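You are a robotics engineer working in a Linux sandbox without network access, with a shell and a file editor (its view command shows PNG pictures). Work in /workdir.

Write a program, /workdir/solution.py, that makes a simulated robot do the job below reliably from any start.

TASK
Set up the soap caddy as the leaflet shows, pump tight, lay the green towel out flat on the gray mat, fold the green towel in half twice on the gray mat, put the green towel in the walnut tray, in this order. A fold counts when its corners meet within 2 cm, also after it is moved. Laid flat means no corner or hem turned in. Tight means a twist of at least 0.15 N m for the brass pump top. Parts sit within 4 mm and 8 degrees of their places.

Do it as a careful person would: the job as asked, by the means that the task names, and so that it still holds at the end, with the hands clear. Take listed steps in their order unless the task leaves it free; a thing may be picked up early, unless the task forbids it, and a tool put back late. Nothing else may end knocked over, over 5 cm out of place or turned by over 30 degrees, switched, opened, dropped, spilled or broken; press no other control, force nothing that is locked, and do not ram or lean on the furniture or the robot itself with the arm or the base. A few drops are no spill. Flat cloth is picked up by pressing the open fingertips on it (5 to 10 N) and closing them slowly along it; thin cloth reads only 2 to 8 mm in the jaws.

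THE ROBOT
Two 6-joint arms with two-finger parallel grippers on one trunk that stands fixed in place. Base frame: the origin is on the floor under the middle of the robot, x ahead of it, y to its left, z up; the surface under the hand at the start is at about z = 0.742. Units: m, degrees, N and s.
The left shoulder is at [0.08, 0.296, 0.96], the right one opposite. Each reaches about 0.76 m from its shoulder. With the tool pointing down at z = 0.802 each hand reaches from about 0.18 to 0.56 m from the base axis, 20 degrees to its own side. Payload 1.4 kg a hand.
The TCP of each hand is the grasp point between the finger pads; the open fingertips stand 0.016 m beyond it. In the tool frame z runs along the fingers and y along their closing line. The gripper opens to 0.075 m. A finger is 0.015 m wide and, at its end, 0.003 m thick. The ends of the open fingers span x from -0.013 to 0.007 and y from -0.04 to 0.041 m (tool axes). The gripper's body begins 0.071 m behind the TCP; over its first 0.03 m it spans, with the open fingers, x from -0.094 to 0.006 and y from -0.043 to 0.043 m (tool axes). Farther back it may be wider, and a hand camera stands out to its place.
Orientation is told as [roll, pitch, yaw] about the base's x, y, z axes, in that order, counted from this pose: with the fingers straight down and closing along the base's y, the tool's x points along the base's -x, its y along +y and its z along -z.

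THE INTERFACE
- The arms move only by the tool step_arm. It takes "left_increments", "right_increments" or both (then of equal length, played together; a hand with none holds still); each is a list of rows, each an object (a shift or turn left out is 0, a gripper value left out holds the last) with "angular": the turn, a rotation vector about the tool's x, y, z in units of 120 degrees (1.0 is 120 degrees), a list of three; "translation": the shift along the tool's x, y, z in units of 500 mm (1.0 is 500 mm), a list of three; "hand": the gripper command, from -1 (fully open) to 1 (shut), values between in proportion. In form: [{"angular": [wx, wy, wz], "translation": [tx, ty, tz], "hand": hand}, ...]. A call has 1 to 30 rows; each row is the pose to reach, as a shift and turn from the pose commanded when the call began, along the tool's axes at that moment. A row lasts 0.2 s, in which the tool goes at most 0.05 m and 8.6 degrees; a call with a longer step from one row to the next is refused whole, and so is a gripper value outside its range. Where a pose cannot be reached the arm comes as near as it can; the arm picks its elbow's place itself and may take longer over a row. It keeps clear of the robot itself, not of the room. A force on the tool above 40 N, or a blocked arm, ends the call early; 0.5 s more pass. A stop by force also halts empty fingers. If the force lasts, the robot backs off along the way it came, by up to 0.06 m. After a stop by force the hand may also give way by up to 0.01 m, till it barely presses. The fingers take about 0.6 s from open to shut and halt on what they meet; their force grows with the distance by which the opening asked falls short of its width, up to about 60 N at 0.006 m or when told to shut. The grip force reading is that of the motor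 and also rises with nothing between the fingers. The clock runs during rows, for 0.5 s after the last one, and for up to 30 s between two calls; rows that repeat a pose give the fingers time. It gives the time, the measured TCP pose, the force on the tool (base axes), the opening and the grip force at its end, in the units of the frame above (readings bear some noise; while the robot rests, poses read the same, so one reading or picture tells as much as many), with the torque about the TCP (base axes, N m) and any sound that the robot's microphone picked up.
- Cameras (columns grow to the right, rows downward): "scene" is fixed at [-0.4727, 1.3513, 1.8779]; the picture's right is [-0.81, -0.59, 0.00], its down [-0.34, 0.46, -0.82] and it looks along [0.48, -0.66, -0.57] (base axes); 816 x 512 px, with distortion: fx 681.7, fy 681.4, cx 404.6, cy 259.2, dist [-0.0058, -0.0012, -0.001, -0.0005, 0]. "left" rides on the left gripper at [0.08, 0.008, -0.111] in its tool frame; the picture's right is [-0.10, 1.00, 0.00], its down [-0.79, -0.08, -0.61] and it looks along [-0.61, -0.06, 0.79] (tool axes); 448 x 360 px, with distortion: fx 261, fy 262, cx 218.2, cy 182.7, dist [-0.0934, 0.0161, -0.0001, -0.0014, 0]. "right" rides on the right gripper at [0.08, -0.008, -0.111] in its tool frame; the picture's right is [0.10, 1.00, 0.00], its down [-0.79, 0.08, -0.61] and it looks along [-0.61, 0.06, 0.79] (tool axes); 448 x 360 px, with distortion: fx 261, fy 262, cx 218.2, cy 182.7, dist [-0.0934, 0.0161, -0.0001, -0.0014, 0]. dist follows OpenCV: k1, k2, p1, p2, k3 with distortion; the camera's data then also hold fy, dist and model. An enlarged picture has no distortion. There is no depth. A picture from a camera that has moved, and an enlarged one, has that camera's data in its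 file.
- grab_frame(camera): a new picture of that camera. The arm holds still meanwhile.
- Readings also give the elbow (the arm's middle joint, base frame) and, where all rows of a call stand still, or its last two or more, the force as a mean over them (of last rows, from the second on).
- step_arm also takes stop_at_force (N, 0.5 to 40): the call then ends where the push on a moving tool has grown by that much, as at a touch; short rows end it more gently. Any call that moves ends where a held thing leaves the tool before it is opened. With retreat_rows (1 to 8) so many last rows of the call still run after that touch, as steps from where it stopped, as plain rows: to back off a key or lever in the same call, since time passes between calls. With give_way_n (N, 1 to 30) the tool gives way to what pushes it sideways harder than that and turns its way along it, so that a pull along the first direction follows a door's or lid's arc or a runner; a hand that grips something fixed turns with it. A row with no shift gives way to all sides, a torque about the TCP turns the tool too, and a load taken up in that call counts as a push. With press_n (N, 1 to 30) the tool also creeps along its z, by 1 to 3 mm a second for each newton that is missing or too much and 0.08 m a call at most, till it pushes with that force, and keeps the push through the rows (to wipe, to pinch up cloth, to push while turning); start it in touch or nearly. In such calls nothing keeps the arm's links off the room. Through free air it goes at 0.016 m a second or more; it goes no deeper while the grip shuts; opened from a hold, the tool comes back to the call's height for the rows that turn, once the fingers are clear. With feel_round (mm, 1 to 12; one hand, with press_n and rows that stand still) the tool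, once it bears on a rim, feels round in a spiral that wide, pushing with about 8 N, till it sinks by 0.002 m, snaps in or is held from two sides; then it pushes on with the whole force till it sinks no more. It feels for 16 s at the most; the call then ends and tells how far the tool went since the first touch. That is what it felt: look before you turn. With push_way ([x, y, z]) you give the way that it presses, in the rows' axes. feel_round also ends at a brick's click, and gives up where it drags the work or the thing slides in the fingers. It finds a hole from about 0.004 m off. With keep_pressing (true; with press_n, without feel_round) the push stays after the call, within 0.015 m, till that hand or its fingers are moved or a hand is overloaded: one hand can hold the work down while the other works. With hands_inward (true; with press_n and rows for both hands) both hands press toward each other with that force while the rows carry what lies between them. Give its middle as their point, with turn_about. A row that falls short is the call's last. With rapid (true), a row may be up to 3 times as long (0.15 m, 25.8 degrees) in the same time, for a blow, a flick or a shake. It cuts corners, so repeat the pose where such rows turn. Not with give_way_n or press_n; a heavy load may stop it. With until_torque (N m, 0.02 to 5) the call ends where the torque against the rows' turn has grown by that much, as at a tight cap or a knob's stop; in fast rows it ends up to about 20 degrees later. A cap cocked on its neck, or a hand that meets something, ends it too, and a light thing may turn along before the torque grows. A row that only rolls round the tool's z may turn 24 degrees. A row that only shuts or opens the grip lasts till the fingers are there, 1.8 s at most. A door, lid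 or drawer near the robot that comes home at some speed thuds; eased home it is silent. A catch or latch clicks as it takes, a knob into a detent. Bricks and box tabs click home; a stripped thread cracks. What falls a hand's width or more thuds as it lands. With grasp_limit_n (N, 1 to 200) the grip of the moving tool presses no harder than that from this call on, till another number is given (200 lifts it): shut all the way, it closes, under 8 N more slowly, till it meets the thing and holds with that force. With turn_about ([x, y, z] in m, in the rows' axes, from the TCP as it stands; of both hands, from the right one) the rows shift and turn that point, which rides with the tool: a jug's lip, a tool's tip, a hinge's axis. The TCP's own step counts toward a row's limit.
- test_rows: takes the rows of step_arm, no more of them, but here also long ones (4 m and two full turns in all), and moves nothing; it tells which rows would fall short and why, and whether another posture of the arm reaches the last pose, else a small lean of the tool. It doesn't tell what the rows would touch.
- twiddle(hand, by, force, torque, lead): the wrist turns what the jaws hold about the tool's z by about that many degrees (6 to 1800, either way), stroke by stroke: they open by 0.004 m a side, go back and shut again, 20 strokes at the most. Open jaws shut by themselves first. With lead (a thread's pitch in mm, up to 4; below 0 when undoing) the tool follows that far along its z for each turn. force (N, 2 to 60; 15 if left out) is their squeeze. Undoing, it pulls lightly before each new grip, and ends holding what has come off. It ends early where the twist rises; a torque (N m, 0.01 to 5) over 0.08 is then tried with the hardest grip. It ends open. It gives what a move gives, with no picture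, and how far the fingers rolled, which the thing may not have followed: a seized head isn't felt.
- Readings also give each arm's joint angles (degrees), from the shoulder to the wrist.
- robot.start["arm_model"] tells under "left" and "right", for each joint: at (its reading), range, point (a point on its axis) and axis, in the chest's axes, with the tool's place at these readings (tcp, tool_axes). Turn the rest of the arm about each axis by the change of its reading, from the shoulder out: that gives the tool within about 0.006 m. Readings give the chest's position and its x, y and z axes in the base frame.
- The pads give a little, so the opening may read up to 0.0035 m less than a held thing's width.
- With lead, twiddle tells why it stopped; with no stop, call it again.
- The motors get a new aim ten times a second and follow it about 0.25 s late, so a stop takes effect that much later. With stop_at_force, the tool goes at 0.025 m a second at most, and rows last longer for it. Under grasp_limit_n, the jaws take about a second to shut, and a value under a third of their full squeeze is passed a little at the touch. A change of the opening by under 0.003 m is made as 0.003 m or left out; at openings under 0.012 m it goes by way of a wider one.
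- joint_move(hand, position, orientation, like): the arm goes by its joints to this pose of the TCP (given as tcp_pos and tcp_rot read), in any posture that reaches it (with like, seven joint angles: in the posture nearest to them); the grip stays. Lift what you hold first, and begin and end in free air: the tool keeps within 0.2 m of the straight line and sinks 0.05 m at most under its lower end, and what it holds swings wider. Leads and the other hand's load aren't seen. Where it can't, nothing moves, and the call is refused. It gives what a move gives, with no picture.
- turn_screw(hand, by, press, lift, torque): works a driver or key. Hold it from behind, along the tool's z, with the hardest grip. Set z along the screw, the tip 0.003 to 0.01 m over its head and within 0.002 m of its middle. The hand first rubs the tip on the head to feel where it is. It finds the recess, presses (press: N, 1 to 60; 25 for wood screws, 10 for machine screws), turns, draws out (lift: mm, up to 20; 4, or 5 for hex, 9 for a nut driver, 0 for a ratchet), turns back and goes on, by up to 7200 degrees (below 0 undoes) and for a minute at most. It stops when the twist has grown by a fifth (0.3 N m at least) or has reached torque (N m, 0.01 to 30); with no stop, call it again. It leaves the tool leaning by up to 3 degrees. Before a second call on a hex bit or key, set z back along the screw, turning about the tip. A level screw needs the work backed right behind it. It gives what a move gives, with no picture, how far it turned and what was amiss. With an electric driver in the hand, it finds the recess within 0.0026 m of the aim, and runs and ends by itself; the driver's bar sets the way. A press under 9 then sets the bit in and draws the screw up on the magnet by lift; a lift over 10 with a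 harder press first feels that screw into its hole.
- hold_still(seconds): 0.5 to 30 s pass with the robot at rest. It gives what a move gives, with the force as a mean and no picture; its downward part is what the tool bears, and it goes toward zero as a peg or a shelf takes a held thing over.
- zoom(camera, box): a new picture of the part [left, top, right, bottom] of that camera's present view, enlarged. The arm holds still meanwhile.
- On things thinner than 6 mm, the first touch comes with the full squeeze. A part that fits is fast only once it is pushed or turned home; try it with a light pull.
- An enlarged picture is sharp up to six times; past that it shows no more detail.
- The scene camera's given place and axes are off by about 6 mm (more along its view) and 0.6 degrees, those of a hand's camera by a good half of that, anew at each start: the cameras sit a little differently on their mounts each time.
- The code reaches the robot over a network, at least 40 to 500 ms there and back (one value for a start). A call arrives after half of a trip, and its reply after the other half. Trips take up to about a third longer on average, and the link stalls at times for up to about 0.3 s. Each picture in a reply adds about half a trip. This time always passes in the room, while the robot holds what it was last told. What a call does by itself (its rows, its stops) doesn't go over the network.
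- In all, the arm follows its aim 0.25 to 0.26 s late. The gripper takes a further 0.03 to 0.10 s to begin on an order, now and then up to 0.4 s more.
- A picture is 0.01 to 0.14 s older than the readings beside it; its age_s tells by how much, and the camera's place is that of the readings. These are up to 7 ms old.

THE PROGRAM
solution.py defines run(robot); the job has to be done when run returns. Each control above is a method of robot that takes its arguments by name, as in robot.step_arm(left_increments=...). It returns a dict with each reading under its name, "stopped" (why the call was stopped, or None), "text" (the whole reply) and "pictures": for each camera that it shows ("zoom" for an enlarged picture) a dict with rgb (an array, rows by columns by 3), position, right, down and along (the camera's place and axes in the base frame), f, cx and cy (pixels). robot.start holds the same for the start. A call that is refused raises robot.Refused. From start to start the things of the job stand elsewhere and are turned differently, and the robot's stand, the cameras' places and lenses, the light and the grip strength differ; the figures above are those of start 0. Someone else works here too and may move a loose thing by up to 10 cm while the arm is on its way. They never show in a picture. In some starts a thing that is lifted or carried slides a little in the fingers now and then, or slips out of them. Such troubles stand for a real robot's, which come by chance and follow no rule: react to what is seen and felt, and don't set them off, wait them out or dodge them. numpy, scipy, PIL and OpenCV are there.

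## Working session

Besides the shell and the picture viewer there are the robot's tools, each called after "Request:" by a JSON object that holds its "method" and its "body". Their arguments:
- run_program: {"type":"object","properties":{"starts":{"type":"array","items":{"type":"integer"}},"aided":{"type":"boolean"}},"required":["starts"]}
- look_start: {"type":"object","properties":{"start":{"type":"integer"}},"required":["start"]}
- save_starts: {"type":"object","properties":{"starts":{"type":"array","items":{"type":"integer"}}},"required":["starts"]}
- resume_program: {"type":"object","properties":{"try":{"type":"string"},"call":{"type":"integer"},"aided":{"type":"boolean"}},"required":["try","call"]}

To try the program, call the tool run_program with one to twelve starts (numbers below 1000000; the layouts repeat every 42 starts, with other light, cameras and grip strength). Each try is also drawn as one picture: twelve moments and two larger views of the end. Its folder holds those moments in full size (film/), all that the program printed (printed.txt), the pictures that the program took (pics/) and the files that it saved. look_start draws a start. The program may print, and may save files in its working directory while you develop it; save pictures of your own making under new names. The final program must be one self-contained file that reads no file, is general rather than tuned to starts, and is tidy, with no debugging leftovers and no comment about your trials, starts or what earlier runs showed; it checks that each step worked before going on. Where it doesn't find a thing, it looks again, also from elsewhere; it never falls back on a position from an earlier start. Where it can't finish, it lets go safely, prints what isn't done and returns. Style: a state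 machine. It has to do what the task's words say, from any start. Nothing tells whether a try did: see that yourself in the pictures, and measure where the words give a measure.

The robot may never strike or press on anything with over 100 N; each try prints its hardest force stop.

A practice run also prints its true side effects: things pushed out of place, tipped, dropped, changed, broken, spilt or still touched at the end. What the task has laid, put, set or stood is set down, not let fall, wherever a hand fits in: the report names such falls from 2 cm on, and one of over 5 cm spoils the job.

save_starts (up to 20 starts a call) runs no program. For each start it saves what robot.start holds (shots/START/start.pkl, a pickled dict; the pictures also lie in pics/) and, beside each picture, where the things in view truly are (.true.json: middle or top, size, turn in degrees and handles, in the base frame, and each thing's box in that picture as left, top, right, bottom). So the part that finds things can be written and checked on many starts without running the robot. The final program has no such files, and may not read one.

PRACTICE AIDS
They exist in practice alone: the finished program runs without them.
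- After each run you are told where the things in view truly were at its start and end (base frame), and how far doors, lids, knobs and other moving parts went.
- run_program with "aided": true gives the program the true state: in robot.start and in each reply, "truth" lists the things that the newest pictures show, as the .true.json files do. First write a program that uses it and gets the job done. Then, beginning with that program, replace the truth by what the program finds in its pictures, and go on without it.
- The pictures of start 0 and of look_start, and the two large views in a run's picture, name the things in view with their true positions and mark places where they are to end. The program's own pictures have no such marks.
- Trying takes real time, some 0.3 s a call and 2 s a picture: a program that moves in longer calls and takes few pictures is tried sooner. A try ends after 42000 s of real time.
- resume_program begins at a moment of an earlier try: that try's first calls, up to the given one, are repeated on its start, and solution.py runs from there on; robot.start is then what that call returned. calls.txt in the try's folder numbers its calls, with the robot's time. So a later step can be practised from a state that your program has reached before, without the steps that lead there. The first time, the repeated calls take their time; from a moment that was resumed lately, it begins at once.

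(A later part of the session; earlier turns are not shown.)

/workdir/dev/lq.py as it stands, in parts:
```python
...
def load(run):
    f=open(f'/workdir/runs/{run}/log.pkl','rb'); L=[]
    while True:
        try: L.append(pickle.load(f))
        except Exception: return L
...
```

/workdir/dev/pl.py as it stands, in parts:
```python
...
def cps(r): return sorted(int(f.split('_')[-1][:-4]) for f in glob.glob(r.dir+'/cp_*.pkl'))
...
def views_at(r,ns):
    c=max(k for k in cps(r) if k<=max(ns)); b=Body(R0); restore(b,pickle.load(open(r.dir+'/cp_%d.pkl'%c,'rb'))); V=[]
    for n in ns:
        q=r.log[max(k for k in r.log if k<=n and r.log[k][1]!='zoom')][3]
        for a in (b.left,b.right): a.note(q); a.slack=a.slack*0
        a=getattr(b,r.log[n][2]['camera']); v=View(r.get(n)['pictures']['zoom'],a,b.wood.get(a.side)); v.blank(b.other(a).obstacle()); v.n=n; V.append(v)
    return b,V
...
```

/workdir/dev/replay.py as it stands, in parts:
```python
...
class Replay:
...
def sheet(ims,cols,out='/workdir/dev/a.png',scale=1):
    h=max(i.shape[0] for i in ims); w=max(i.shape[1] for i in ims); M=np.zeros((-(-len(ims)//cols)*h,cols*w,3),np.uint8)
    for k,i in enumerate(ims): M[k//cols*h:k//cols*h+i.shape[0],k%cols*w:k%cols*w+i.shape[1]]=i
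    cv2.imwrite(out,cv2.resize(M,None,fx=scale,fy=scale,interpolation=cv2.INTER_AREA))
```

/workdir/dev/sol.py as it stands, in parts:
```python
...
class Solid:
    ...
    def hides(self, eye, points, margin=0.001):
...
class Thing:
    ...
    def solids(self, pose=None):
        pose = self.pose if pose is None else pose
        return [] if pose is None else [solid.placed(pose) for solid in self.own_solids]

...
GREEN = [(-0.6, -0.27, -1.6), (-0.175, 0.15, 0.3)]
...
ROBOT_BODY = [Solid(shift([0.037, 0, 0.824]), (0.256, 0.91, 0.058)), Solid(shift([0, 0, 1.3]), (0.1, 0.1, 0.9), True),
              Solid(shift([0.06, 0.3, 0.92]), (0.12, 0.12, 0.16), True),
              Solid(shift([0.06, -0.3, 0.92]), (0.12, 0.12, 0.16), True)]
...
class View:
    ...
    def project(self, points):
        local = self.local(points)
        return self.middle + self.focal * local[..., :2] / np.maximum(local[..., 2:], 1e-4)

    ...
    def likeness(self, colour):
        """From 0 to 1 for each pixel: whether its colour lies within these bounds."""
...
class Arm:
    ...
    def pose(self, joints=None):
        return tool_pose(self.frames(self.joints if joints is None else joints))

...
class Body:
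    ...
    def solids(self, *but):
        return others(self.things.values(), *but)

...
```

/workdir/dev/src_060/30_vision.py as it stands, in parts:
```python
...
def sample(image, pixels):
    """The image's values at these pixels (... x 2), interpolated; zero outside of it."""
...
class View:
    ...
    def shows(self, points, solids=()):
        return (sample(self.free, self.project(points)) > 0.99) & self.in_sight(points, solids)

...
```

```bash
cd /workdir/dev; export OMP_NUM_THREADS=1; grep -v "^ course" ../runs/063_start205/out.txt | grep -A9 -B2 "open the towel call 260" | cut -c1-200; cat pp.py | head -20; python pp.py 7 0.85 063_start205:250-262 063_start229:150-640 063_start170:330-700; python -c "
import cv2; print(cv2.imread('a.png').shape)"
```

```text
[[-67,137,16],[71,-68,6],[-89,-257,25],[-5,1,3]] 0.58
!! 260 look f0 a0.57 [340. 269.] mis 115 over 55 c219 0.58
== open the towel call 260 t=524 cpu=54
 flaps [np.float64(0.72), np.float64(1.0)]
poise left [299.2  79.6 742. ] 0.5 [ 0. -0.]
 drift left [1.3 2.  0. ]
poise right [ 282.8 -288.7  742. ] 2.7 [20. 20.]
 drift right [-2.   4.4  0. ]
   [267] stopped in row 10 (right hand): the held thing left the tool; the commanded pose is now the measured one
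 pinched left 0.0047 [-0.6  0.7 -0.1]
 pinched right 0.008 [-4.7 -2.3  6.2]
-- 268 edge 1 [[-66,133,21],[65,-85,6],[-86,-240,34],[-5,-4,4]] 0.55
# pp.py cols scale run[:from[-to]] ... : the patch of every look, labelled
import sys,re,cv2,numpy as np,glob
ims=[]
for a in sys.argv[3:]:
    run,*k=a.split(':'); lo,hi=(list(map(int,k[0].split('-')))+[9999])[:2] if k else (0,9999); d='/workdir/runs/'+run; way=''
    for l in open(d+'/out.txt'):
        if m:=re.search(r'== (shake|open|lay|fold|put)',l): way=m[1][:2]
        if (m:=re.search(r'-- \d+ edge (\S+)',l)) and way=='la': way='F' if m[1]=='1' else 'B'
        if (m:=re.search(r'!! (\d+) (look f\d|tray) a([\d.]+).*? mis (\d+) over (\S+) (c\d+)?',l)) and lo<=int(m[1])<=hi:
            f=max(g for g in glob.glob(d+'/patch_*.png') if int(g[-8:-4])<=int(m[1])); im=cv2.imread(f)
            cv2.putText(im,'%s %s %s/%s %s'%(run.split('start')[1],way,m[3],m[4],m[6] or ''),(40,12),0,.45,(0,0,200),1); ims.append(im)
c=int(sys.argv[1]); ims+=[ims[0]*0]*(-len(ims)%c); s=float(sys.argv[2])
cv2.imwrite('a.png',cv2.resize(np.vstack([np.hstack(ims[i:i+c]) for i in range(0,len(ims),c)]),None,fx=s,fy=s,interpolation=cv2.INTER_AREA))
(850, 1547, 3)
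```

View /workdir/dev/a.png

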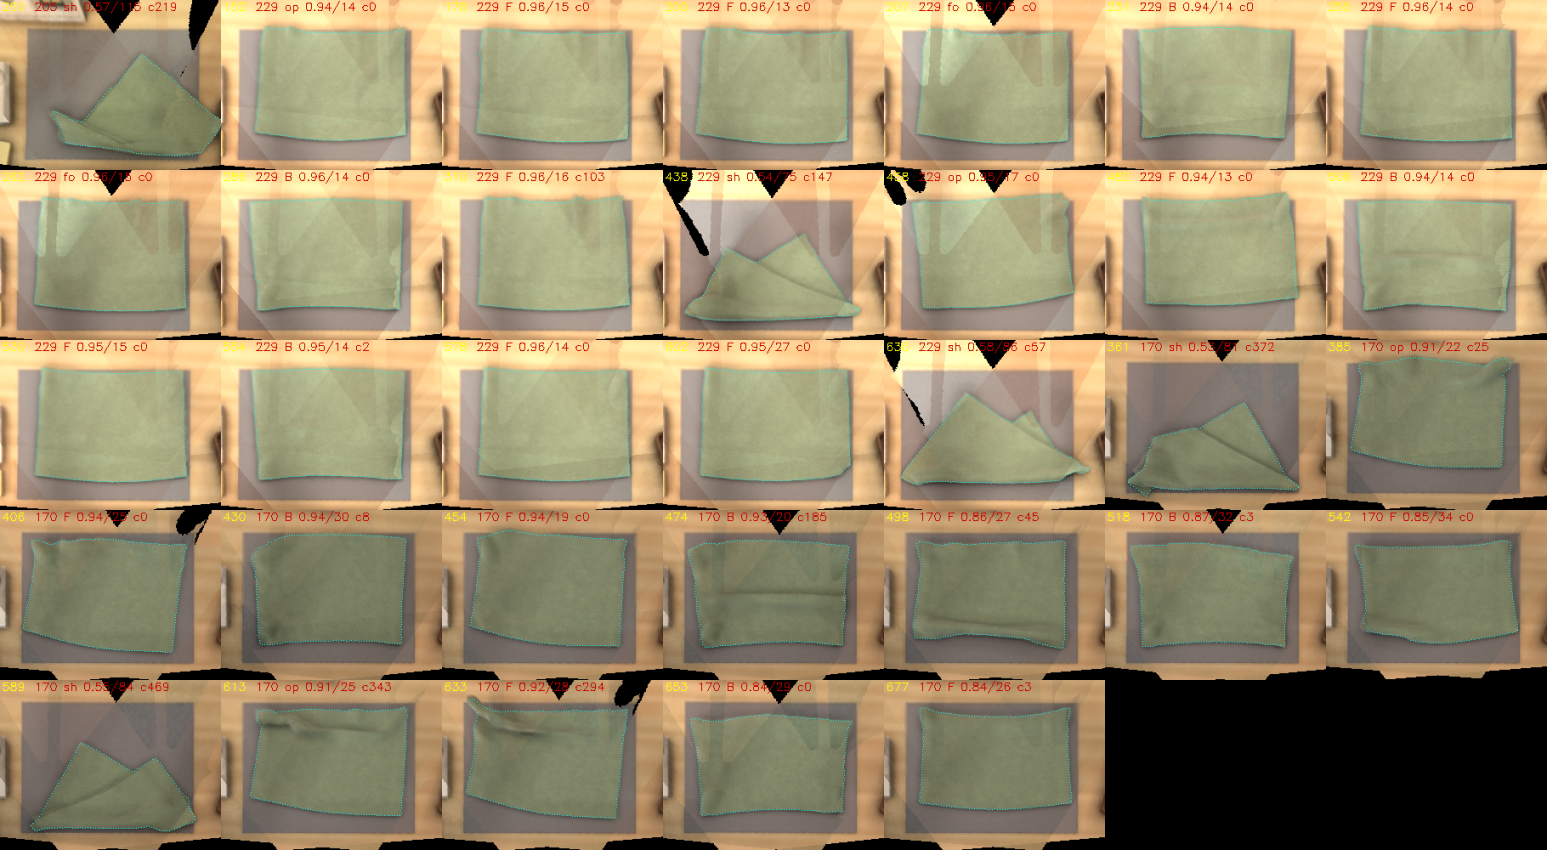

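```bash
cd /workdir/dev; export OMP_NUM_THREADS=1; R=../runs/063_start229; grep -B5 "has moved" $R/out.txt | grep -v "^\[\[" | cut -c1-130 | head -24; grep "look f0" $R/out.txt | awk '{printf "%s/%s ", $5,$NF}'; echo; grep -n "^GREEN\|^HUE\|^WALNUT\|^GRAY" src/*.py; cat pl.py | head -20; for r in 059 060 063; do grep -c "has moved" ../runs/${r}_*/out.txt | grep -v ":0" | sed 's/..\/runs\///; s/\/out.txt//' | tr '\n' ' '; done
```

```text
!! 200 look f0 a0.96 [355. 265.] mis 13 over -3 c0 0.96
== fold the towel call 200 t=342 cpu=50
poise left [275.9 299.4 742. ] 5.9 [0. 5.]
 drift left [-50. -50.   0.]
Setback in "fold the towel": the towel has moved
--
!! 255 look f0 a0.96 [356. 263.] mis 14 over 1 c0 0.98
== fold the towel call 255 t=444 cpu=62
poise left [275.  296.6 742. ] 5.8 [0. 5.]
 drift left [-50. -50.   0.]
Setback in "fold the towel": the towel has moved
--
!! 655 look f0 a0.97 [357. 260.] mis 10 over -1 c0 0.98
== fold the towel call 655 t=1280 cpu=130
poise left [275.9 301.4 742. ] 6.0 [0. 5.]
 drift left [-50. -50.   0.]
Setback in "fold the towel": the towel has moved
a0.27/0.33 a0.59/0.61 a0.94/0.96 a0.96/0.97 a0.96/0.96 a0.96/0.96 a0.94/0.96 a0.96/0.98 a0.96/0.98 a0.96/0.97 a0.96/0.96 a0.54/0.56 a0.95/0.97 a0.94/0.95 a0.94/0.95 a0.95/0.97 a0.95/0.98 a0.96/0.97 a0.95/0.96 a0.58/0.60 a0.97/0.98 a0.96/0.98 
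src/20_things.py:158:GRAY = [(-0.2, -0.38, -0.6), (-0.06, -0.18, 0.05)]
src/20_things.py:159:WALNUT = [(0.06, -0.25, -1.9), (0.4, 0.1, -0.55)]
src/20_things.py:160:GREEN = [(-0.6, -0.27, -1.6), (-0.175, 0.15, 0.3)]
src/30_vision.py:5:HUE = np.array([[1.0, -1.0, 0.0], [0.0, 1.0, -1.0], [1 / 3, 1 / 3, 1 / 3]], np.float32)
from replay import *
def cps(r): return sorted(int(f.split('_')[-1][:-4]) for f in glob.glob(r.dir+'/cp_*.pkl'))
class R0: start=pickle.load(open('/workdir/shots/0/start.pkl','rb'))
def views_at(r,ns):
    c=max(k for k in cps(r) if k<=max(ns)); b=Body(R0); restore(b,pickle.load(open(r.dir+'/cp_%d.pkl'%c,'rb'))); V=[]
    for n in ns:
        q=r.log[max(k for k in r.log if k<=n and r.log[k][1]!='zoom')][3]
        for a in (b.left,b.right): a.note(q); a.slack=a.slack*0
        a=getattr(b,r.log[n][2]['camera']); v=View(r.get(n)['pictures']['zoom'],a,b.wood.get(a.side)); v.blank(b.other(a).obstacle()); v.n=n; V.append(v)
    return b,V
def look_at(run,n,layers=1):
    r=Replay(run); c=max(k for k in cps(r) if k<n); b,V=views_at(r,[k for k in r.ims if c<k<=n]); p=Hands(b).patch(V,b.things['mat'].pose[:3,3],layers); p.b=b
    p.true=np.array(next(t for k in range(n,0,-1) for t in r.log[k][3].get('truth') or [] if 'towel' in t['name'])['own_corners']); return p
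059_start109:1 059_start129:2 059_start91:1 059_start97:1 060_start144:1 063_start207:1 063_start229:3 063_start240:2 
```

```bash
cd /workdir/dev; export OMP_NUM_THREADS=1; cat > g10.py <<'E'
from pl import *
r=Replay('063_start229'); ns=[k for k in r.ims if 193<k<=203]; b,V=views_at(r,ns); T=[]
for v in V:
    im=v.rgb[...,::-1].clip(0,255).astype(np.uint8).copy(); g=np.uint8((v.likeness(GREEN)>.5)&(v.free>0))
    cv2.drawContours(im,cv2.findContours(g,cv2.RETR_LIST,cv2.CHAIN_APPROX_NONE)[0],-1,(0,0,255),1); T.append(cv2.resize(im,(400,320)))
    print(v.n,v.rig.side,np.round(v.wood*100),np.round(np.median((v.hue-v.wood)[g>0],0)*100),v.rgb.shape)
sheet(T[-4:],4)
v=V[-1]; m=np.array([.264,.319,.746]); print(v.eye*1e3,v.project(m),[ (i,s.pose[:3,3]*1e3) for i,s in enumerate(b.solids(b.things['tray'])+ROBOT_BODY) if s.hides(v.eye,m[None])[0]])
E
python g10.py
```

```text
194 left [ 25.  33. 502.] [-22.  -5. -34.] (358, 448, 3)
196 right [ 18.  32. 516.] [-23.  -8. -24.] (358, 448, 3)
198 left [ 25.  34. 505.] [-22.  -6. -32.] (358, 448, 3)
200 right [ 18.  32. 510.] [-24.  -8. -21.] (358, 448, 3)
202 left [  6.  28. 479.] [nan nan nan] (358, 448, 3)
[285.5 370.8 934.3] [199.4 111.4] []
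numpy/_core/fromnumeric.py:3860: RuntimeWarning: Mean of empty slice.
  return _methods._mean(a, axis=axis, dtype=dtype,
numpy/_core/_methods.py:136: RuntimeWarning: invalid value encountered in divide
  ret = um.true_divide(
```

View /workdir/dev/a.png

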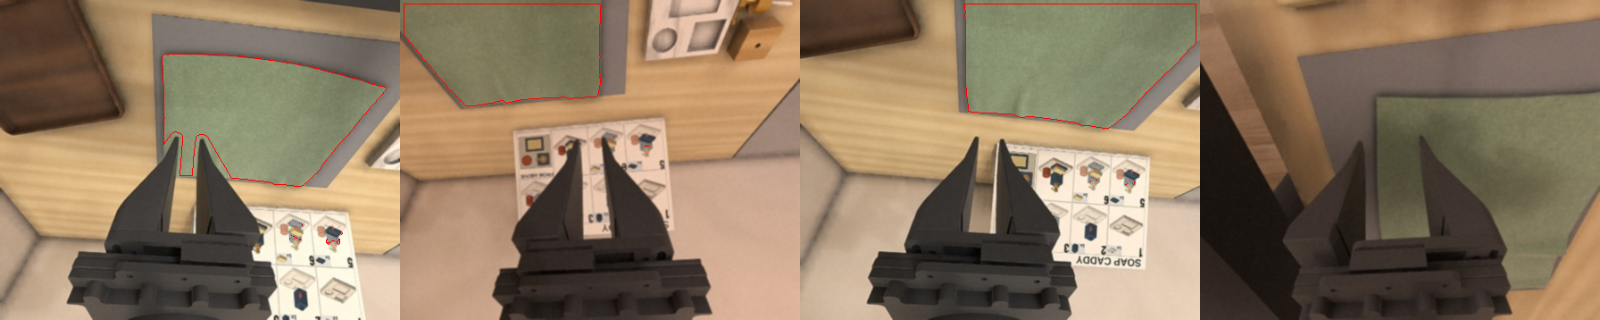

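```bash
cd /workdir/dev; export OMP_NUM_THREADS=1; cat > g11.py <<'E'
from pl import *
W=[]
for d in sorted(glob.glob('/workdir/runs/05[789]_*')+glob.glob('/workdir/runs/06[03]_*')):
    r=Replay(d.split('/')[-1]); c=cps(r); c0=min(k for k in c if 'right' in pickle.load(open(d+'/cp_%d.pkl'%k,'rb'))['wood'])
    ns=[k for k in r.ims if c0<k<=c0+4]; b,V=views_at(r,ns); m=b.things['mat'].pose[:3,3]
    for v in V:
        P=m+np.array([[x,y,0] for x in np.arange(-.1,.2,.01) for y in (-.22,.215)]+[[x,y,0] for x in (-.175,.175,.19) for y in np.arange(-.2,.1,.01)]); P=P[v.shows(P,b.solids()+ROBOT_BODY)]
        W.append([int(d.split('start')[1]),*np.median(sample(v.hue,v.project(P)),0)*100,*v.wood*100])
W=np.array(W); print(len(W),W[:,1:].mean(0),W[:,1:].std(0)); 
for k in (1,2,3): o=np.argsort(W[:,k]); print(W[[*o[:3],*o[-3:]]].round().astype(int).tolist())
E
python g11.py; grep -n "wood" src/*.py | grep -v "^src/30_vision.py:\(1[0-9][0-9]\|[0-9][0-9]\):"; sed -n 150,162p src/20_things.py; sed -n 1,100p src/50_scout.py
```

```text
108 [ 17.3  34.1 488.7  17.2  33.5 489. ] [ 3.1  3.2 13.7  3.   3.2 13. ]
[[163, 10, 35, 472, 9, 34, 481], [132, 11, 31, 500, 10, 30, 502], [126, 11, 29, 467, 10, 28, 483], [102, 24, 38, 478, 23, 36, 483], [170, 25, 34, 478, 24, 33, 478], [229, 27, 37, 495, 25, 34, 504]]
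[[85, 13, 27, 489, 13, 28, 490], [129, 16, 27, 496, 15, 26, 499], [105, 14, 28, 487, 14, 27, 484], [205, 23, 40, 468, 23, 40, 467], [97, 20, 40, 468, 19, 39, 481], [116, 24, 43, 476, 23, 43, 471]]
[[52, 19, 31, 446, 19, 32, 452], [50, 24, 38, 459, 24, 38, 464], [163, 17, 37, 464, 17, 37, 466], [11, 18, 31, 518, 17, 30, 519], [11, 18, 31, 521, 18, 31, 513], [105, 16, 30, 525, 16, 30, 519]]
src/20_things.py:122:    The colour is told against the table's wood (log red/green, log green/blue, log brightness),
src/40_motion.py:119:        self.wood, self.reply = {}, robot.start
src/40_motion.py:285:        view = View(picture, arm, self.wood.get(arm.side))
src/40_motion.py:287:        self.wood[arm.side] = view.wood
# ---------------------------------------------------------------- the things of the job

BLUE = [(-0.9, -0.9, -1.4), (-0.19, -0.31, 0.1)]
RED = [(0.3, -0.1, -1.2), (0.9, 0.45, 0.2)]
CREAM = [(-0.12, -0.02, -0.55), (-0.022, 0.14, 0.6)]
BRASS = [(0.03, 0.23, -1.3), (0.3, 1.2, 0.3)]
BEECH = [(0.05, 0.05, -0.9), (0.17, 0.25, 0.3)]
WHITE = [(-0.18, -0.34, -0.15), (-0.04, -0.15, 0.8)]
GRAY = [(-0.2, -0.38, -0.6), (-0.06, -0.18, 0.05)]
WALNUT = [(0.06, -0.25, -1.9), (0.4, 0.1, -0.55)]
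GREEN = [(-0.6, -0.27, -1.6), (-0.175, 0.15, 0.3)]

MAT_SIZE = (0.31, 0.41)
# ---------------------------------------------------------------- finding things

RINGS = ((0.2, 0.98, 0), (0.3, 1.04, 12), (0.35, 1.09, 30))
SWINGS = {'left': ((-40, 15, 70), (55, 20, -20), (-25, 5, 35)), 'right': ((-40, 5), (5, -25, -55), (-50, -15))}
PARTS = ('bottle', 'candle', 'stand', 'dish', 'soap', 'pump')
ROOM_TO_THE_RIGHT = 0.59
TABLE_AREA = ((0.12, -0.75), (0.9, 0.85))
TIPPINGS = [0 * UP, *heading(np.arange(8) * np.pi / 4) * 11 * DEG, *heading(np.arange(12) * np.pi / 6) * 22 * DEG]
TILES = np.stack(grid(np.arange(0.3, 0.8, 0.15), np.arange(-0.6, 0.7, 0.15), [TABLE]), -1)


def glimpse(views, thing):
    """Finds a large thing roughly, in single pictures of an arm that is not calibrated yet."""
    tries = []
    for view in views:
        middles = TILES[norm(TILES - view.on_level([224, 70], TABLE)) < 0.2]
        tries.append(scan([view], thing, middles, np.arange(0, 360, 10) * DEG, ROBOT_BODY))
    thing.pose, score = ranked(tries)[0]
    if score < 0.35:
        raise Setback(f'the {thing.name} was not found')


class Scout:
    """Finds the things with the hands' cameras, and calibrates the arms on them."""

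    def __init__(self, body):
        self.body, self.things = body, body.things
        self.scenery = list(body.things.values())

    def sweep(self, arm):
        """Views of all of the table on the arm's side."""
        views = []
        for ring, swings in zip(RINGS, SWINGS[arm.side]):
            for swing in swings:
                self.body.travel(arm, self.body.posture(arm, swing, *ring))
                views.append(self.body.picture(arm))
        return views

    def circle(self, arm, thing, distances, slant, width=None):
        """Views of a thing from different sides."""
        views, target = [], thing.centre()
        for distance in distances:
            self.body.aim(arm, target, distance, views, slant, thing)
            views.append(self.body.picture(arm, *((target, width) if width else ())))
        return views

    def find(self, views, thing, tumbled=False):
        """Sets the pose of a thing from these views, or clears it; gives the evidence."""
        solids = self.body.solids(thing) + ROBOT_BODY
        stand, caddy, bottle = (self.things[name] for name in ('stand', 'caddy', 'bottle'))
        if np.ptp(thing.points) > 0.15:
            tries = [scan(views, thing, TILES, np.arange(-28, 29, 7) * DEG, solids)]
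        else:
            tries = [seek(views, thing, self.scenery, TABLE_AREA, TABLE, tumbled)]
        if tumbled and thing.name in PARTS and caddy.pose is not None:
            area = caddy.pose[:2, 3] + [[-0.09], [0.09]]
            tries.append(seek(views, thing, self.scenery, area, TABLE + CADDY_HEIGHT, tumbled))
        holders = (stand, STAND_HEIGHT), (bottle, THREAD_START), (bottle, THREAD_END)
        for holder, height in holders if thing.name == 'pump' else ():
            if holder.pose is not None:
                poses = holder.pose @ shift(height * UP) @ turn('z', np.arange(0, 360, 10) * DEG)
                tries.append(best_pose(views, thing, poses, solids, 0.03, 0.003))
        pose, score = ranked(tries)[0]
        thing.pose = pose if score > 0.15 else None
        return score

    def survey_left(self):
        """Calibrates the left arm on the caddy and finds what stands around it."""
        arm, caddy = self.body.left, self.things['caddy']
        self.body.park(self.body.right)
        views = self.sweep(arm)
        glimpse(views[:6], caddy)
        views += self.circle(arm, caddy, [0.3, 0.22] * 4, 25 * DEG)
        calibrate(arm.rig, views, [caddy], [caddy])
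        for name in ('leaflet', 'mat'):
            self.find(views[:9], self.things[name])
        for name in PARTS:
            self.find(views, self.things[name])
        loose = {thing: usual_freedom(thing) for thing in self.scenery if thing.pose is not None}
        Fit(views, loose, (), self.scenery, [arm.rig]).run((6, 3, 2))
        del self.body.unseen['table']
        if self.things['leaflet'].pose is not None:
            del self.body.unseen['ahead']

    def survey_right(self):
        """Calibrates the right arm on the tray and on what the left arm has seen: the mat and the caddy."""
        body, mat, tray = self.body, self.things['mat'], self.things['tray']
        body.unseen['table'] = OVER_THE_TABLE
        body.park(body.left)
        views = self.sweep(body.right)
        glimpse(views[:4], tray)
        views += self.circle(body.right, tray, [0.32, 0.25] * 3, 25 * DEG)
        calibrate(body.right.rig, views, [mat, tray], [tray])
        views += self.circle(body.right, mat, [0.42, 0.3] * 3, 25 * DEG)
        Fit(views, {tray: ON_TABLE}, [mat, self.things['caddy']], self.scenery, [body.right.rig]).run((10, 6, 3, 2))
        body.unseen['right'] = Solid(shift([0.5, mat.pose[1, 3] - ROOM_TO_THE_RIGHT - 0.5, 1]), (2, 1, 2))
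        del body.unseen['table']

    def find_spout(self, views, span=180):
        pump = self.things['pump']
```

```bash
cd /workdir/dev; wc -l src/*
```

```text
   236 src/10_geometry.py
   246 src/20_things.py
   474 src/30_vision.py
   312 src/40_motion.py
   226 src/50_scout.py
   373 src/60_parts.py
   308 src/70_cloth.py
   281 src/80_towel.py
   189 src/90_job.py
  2645 total
```

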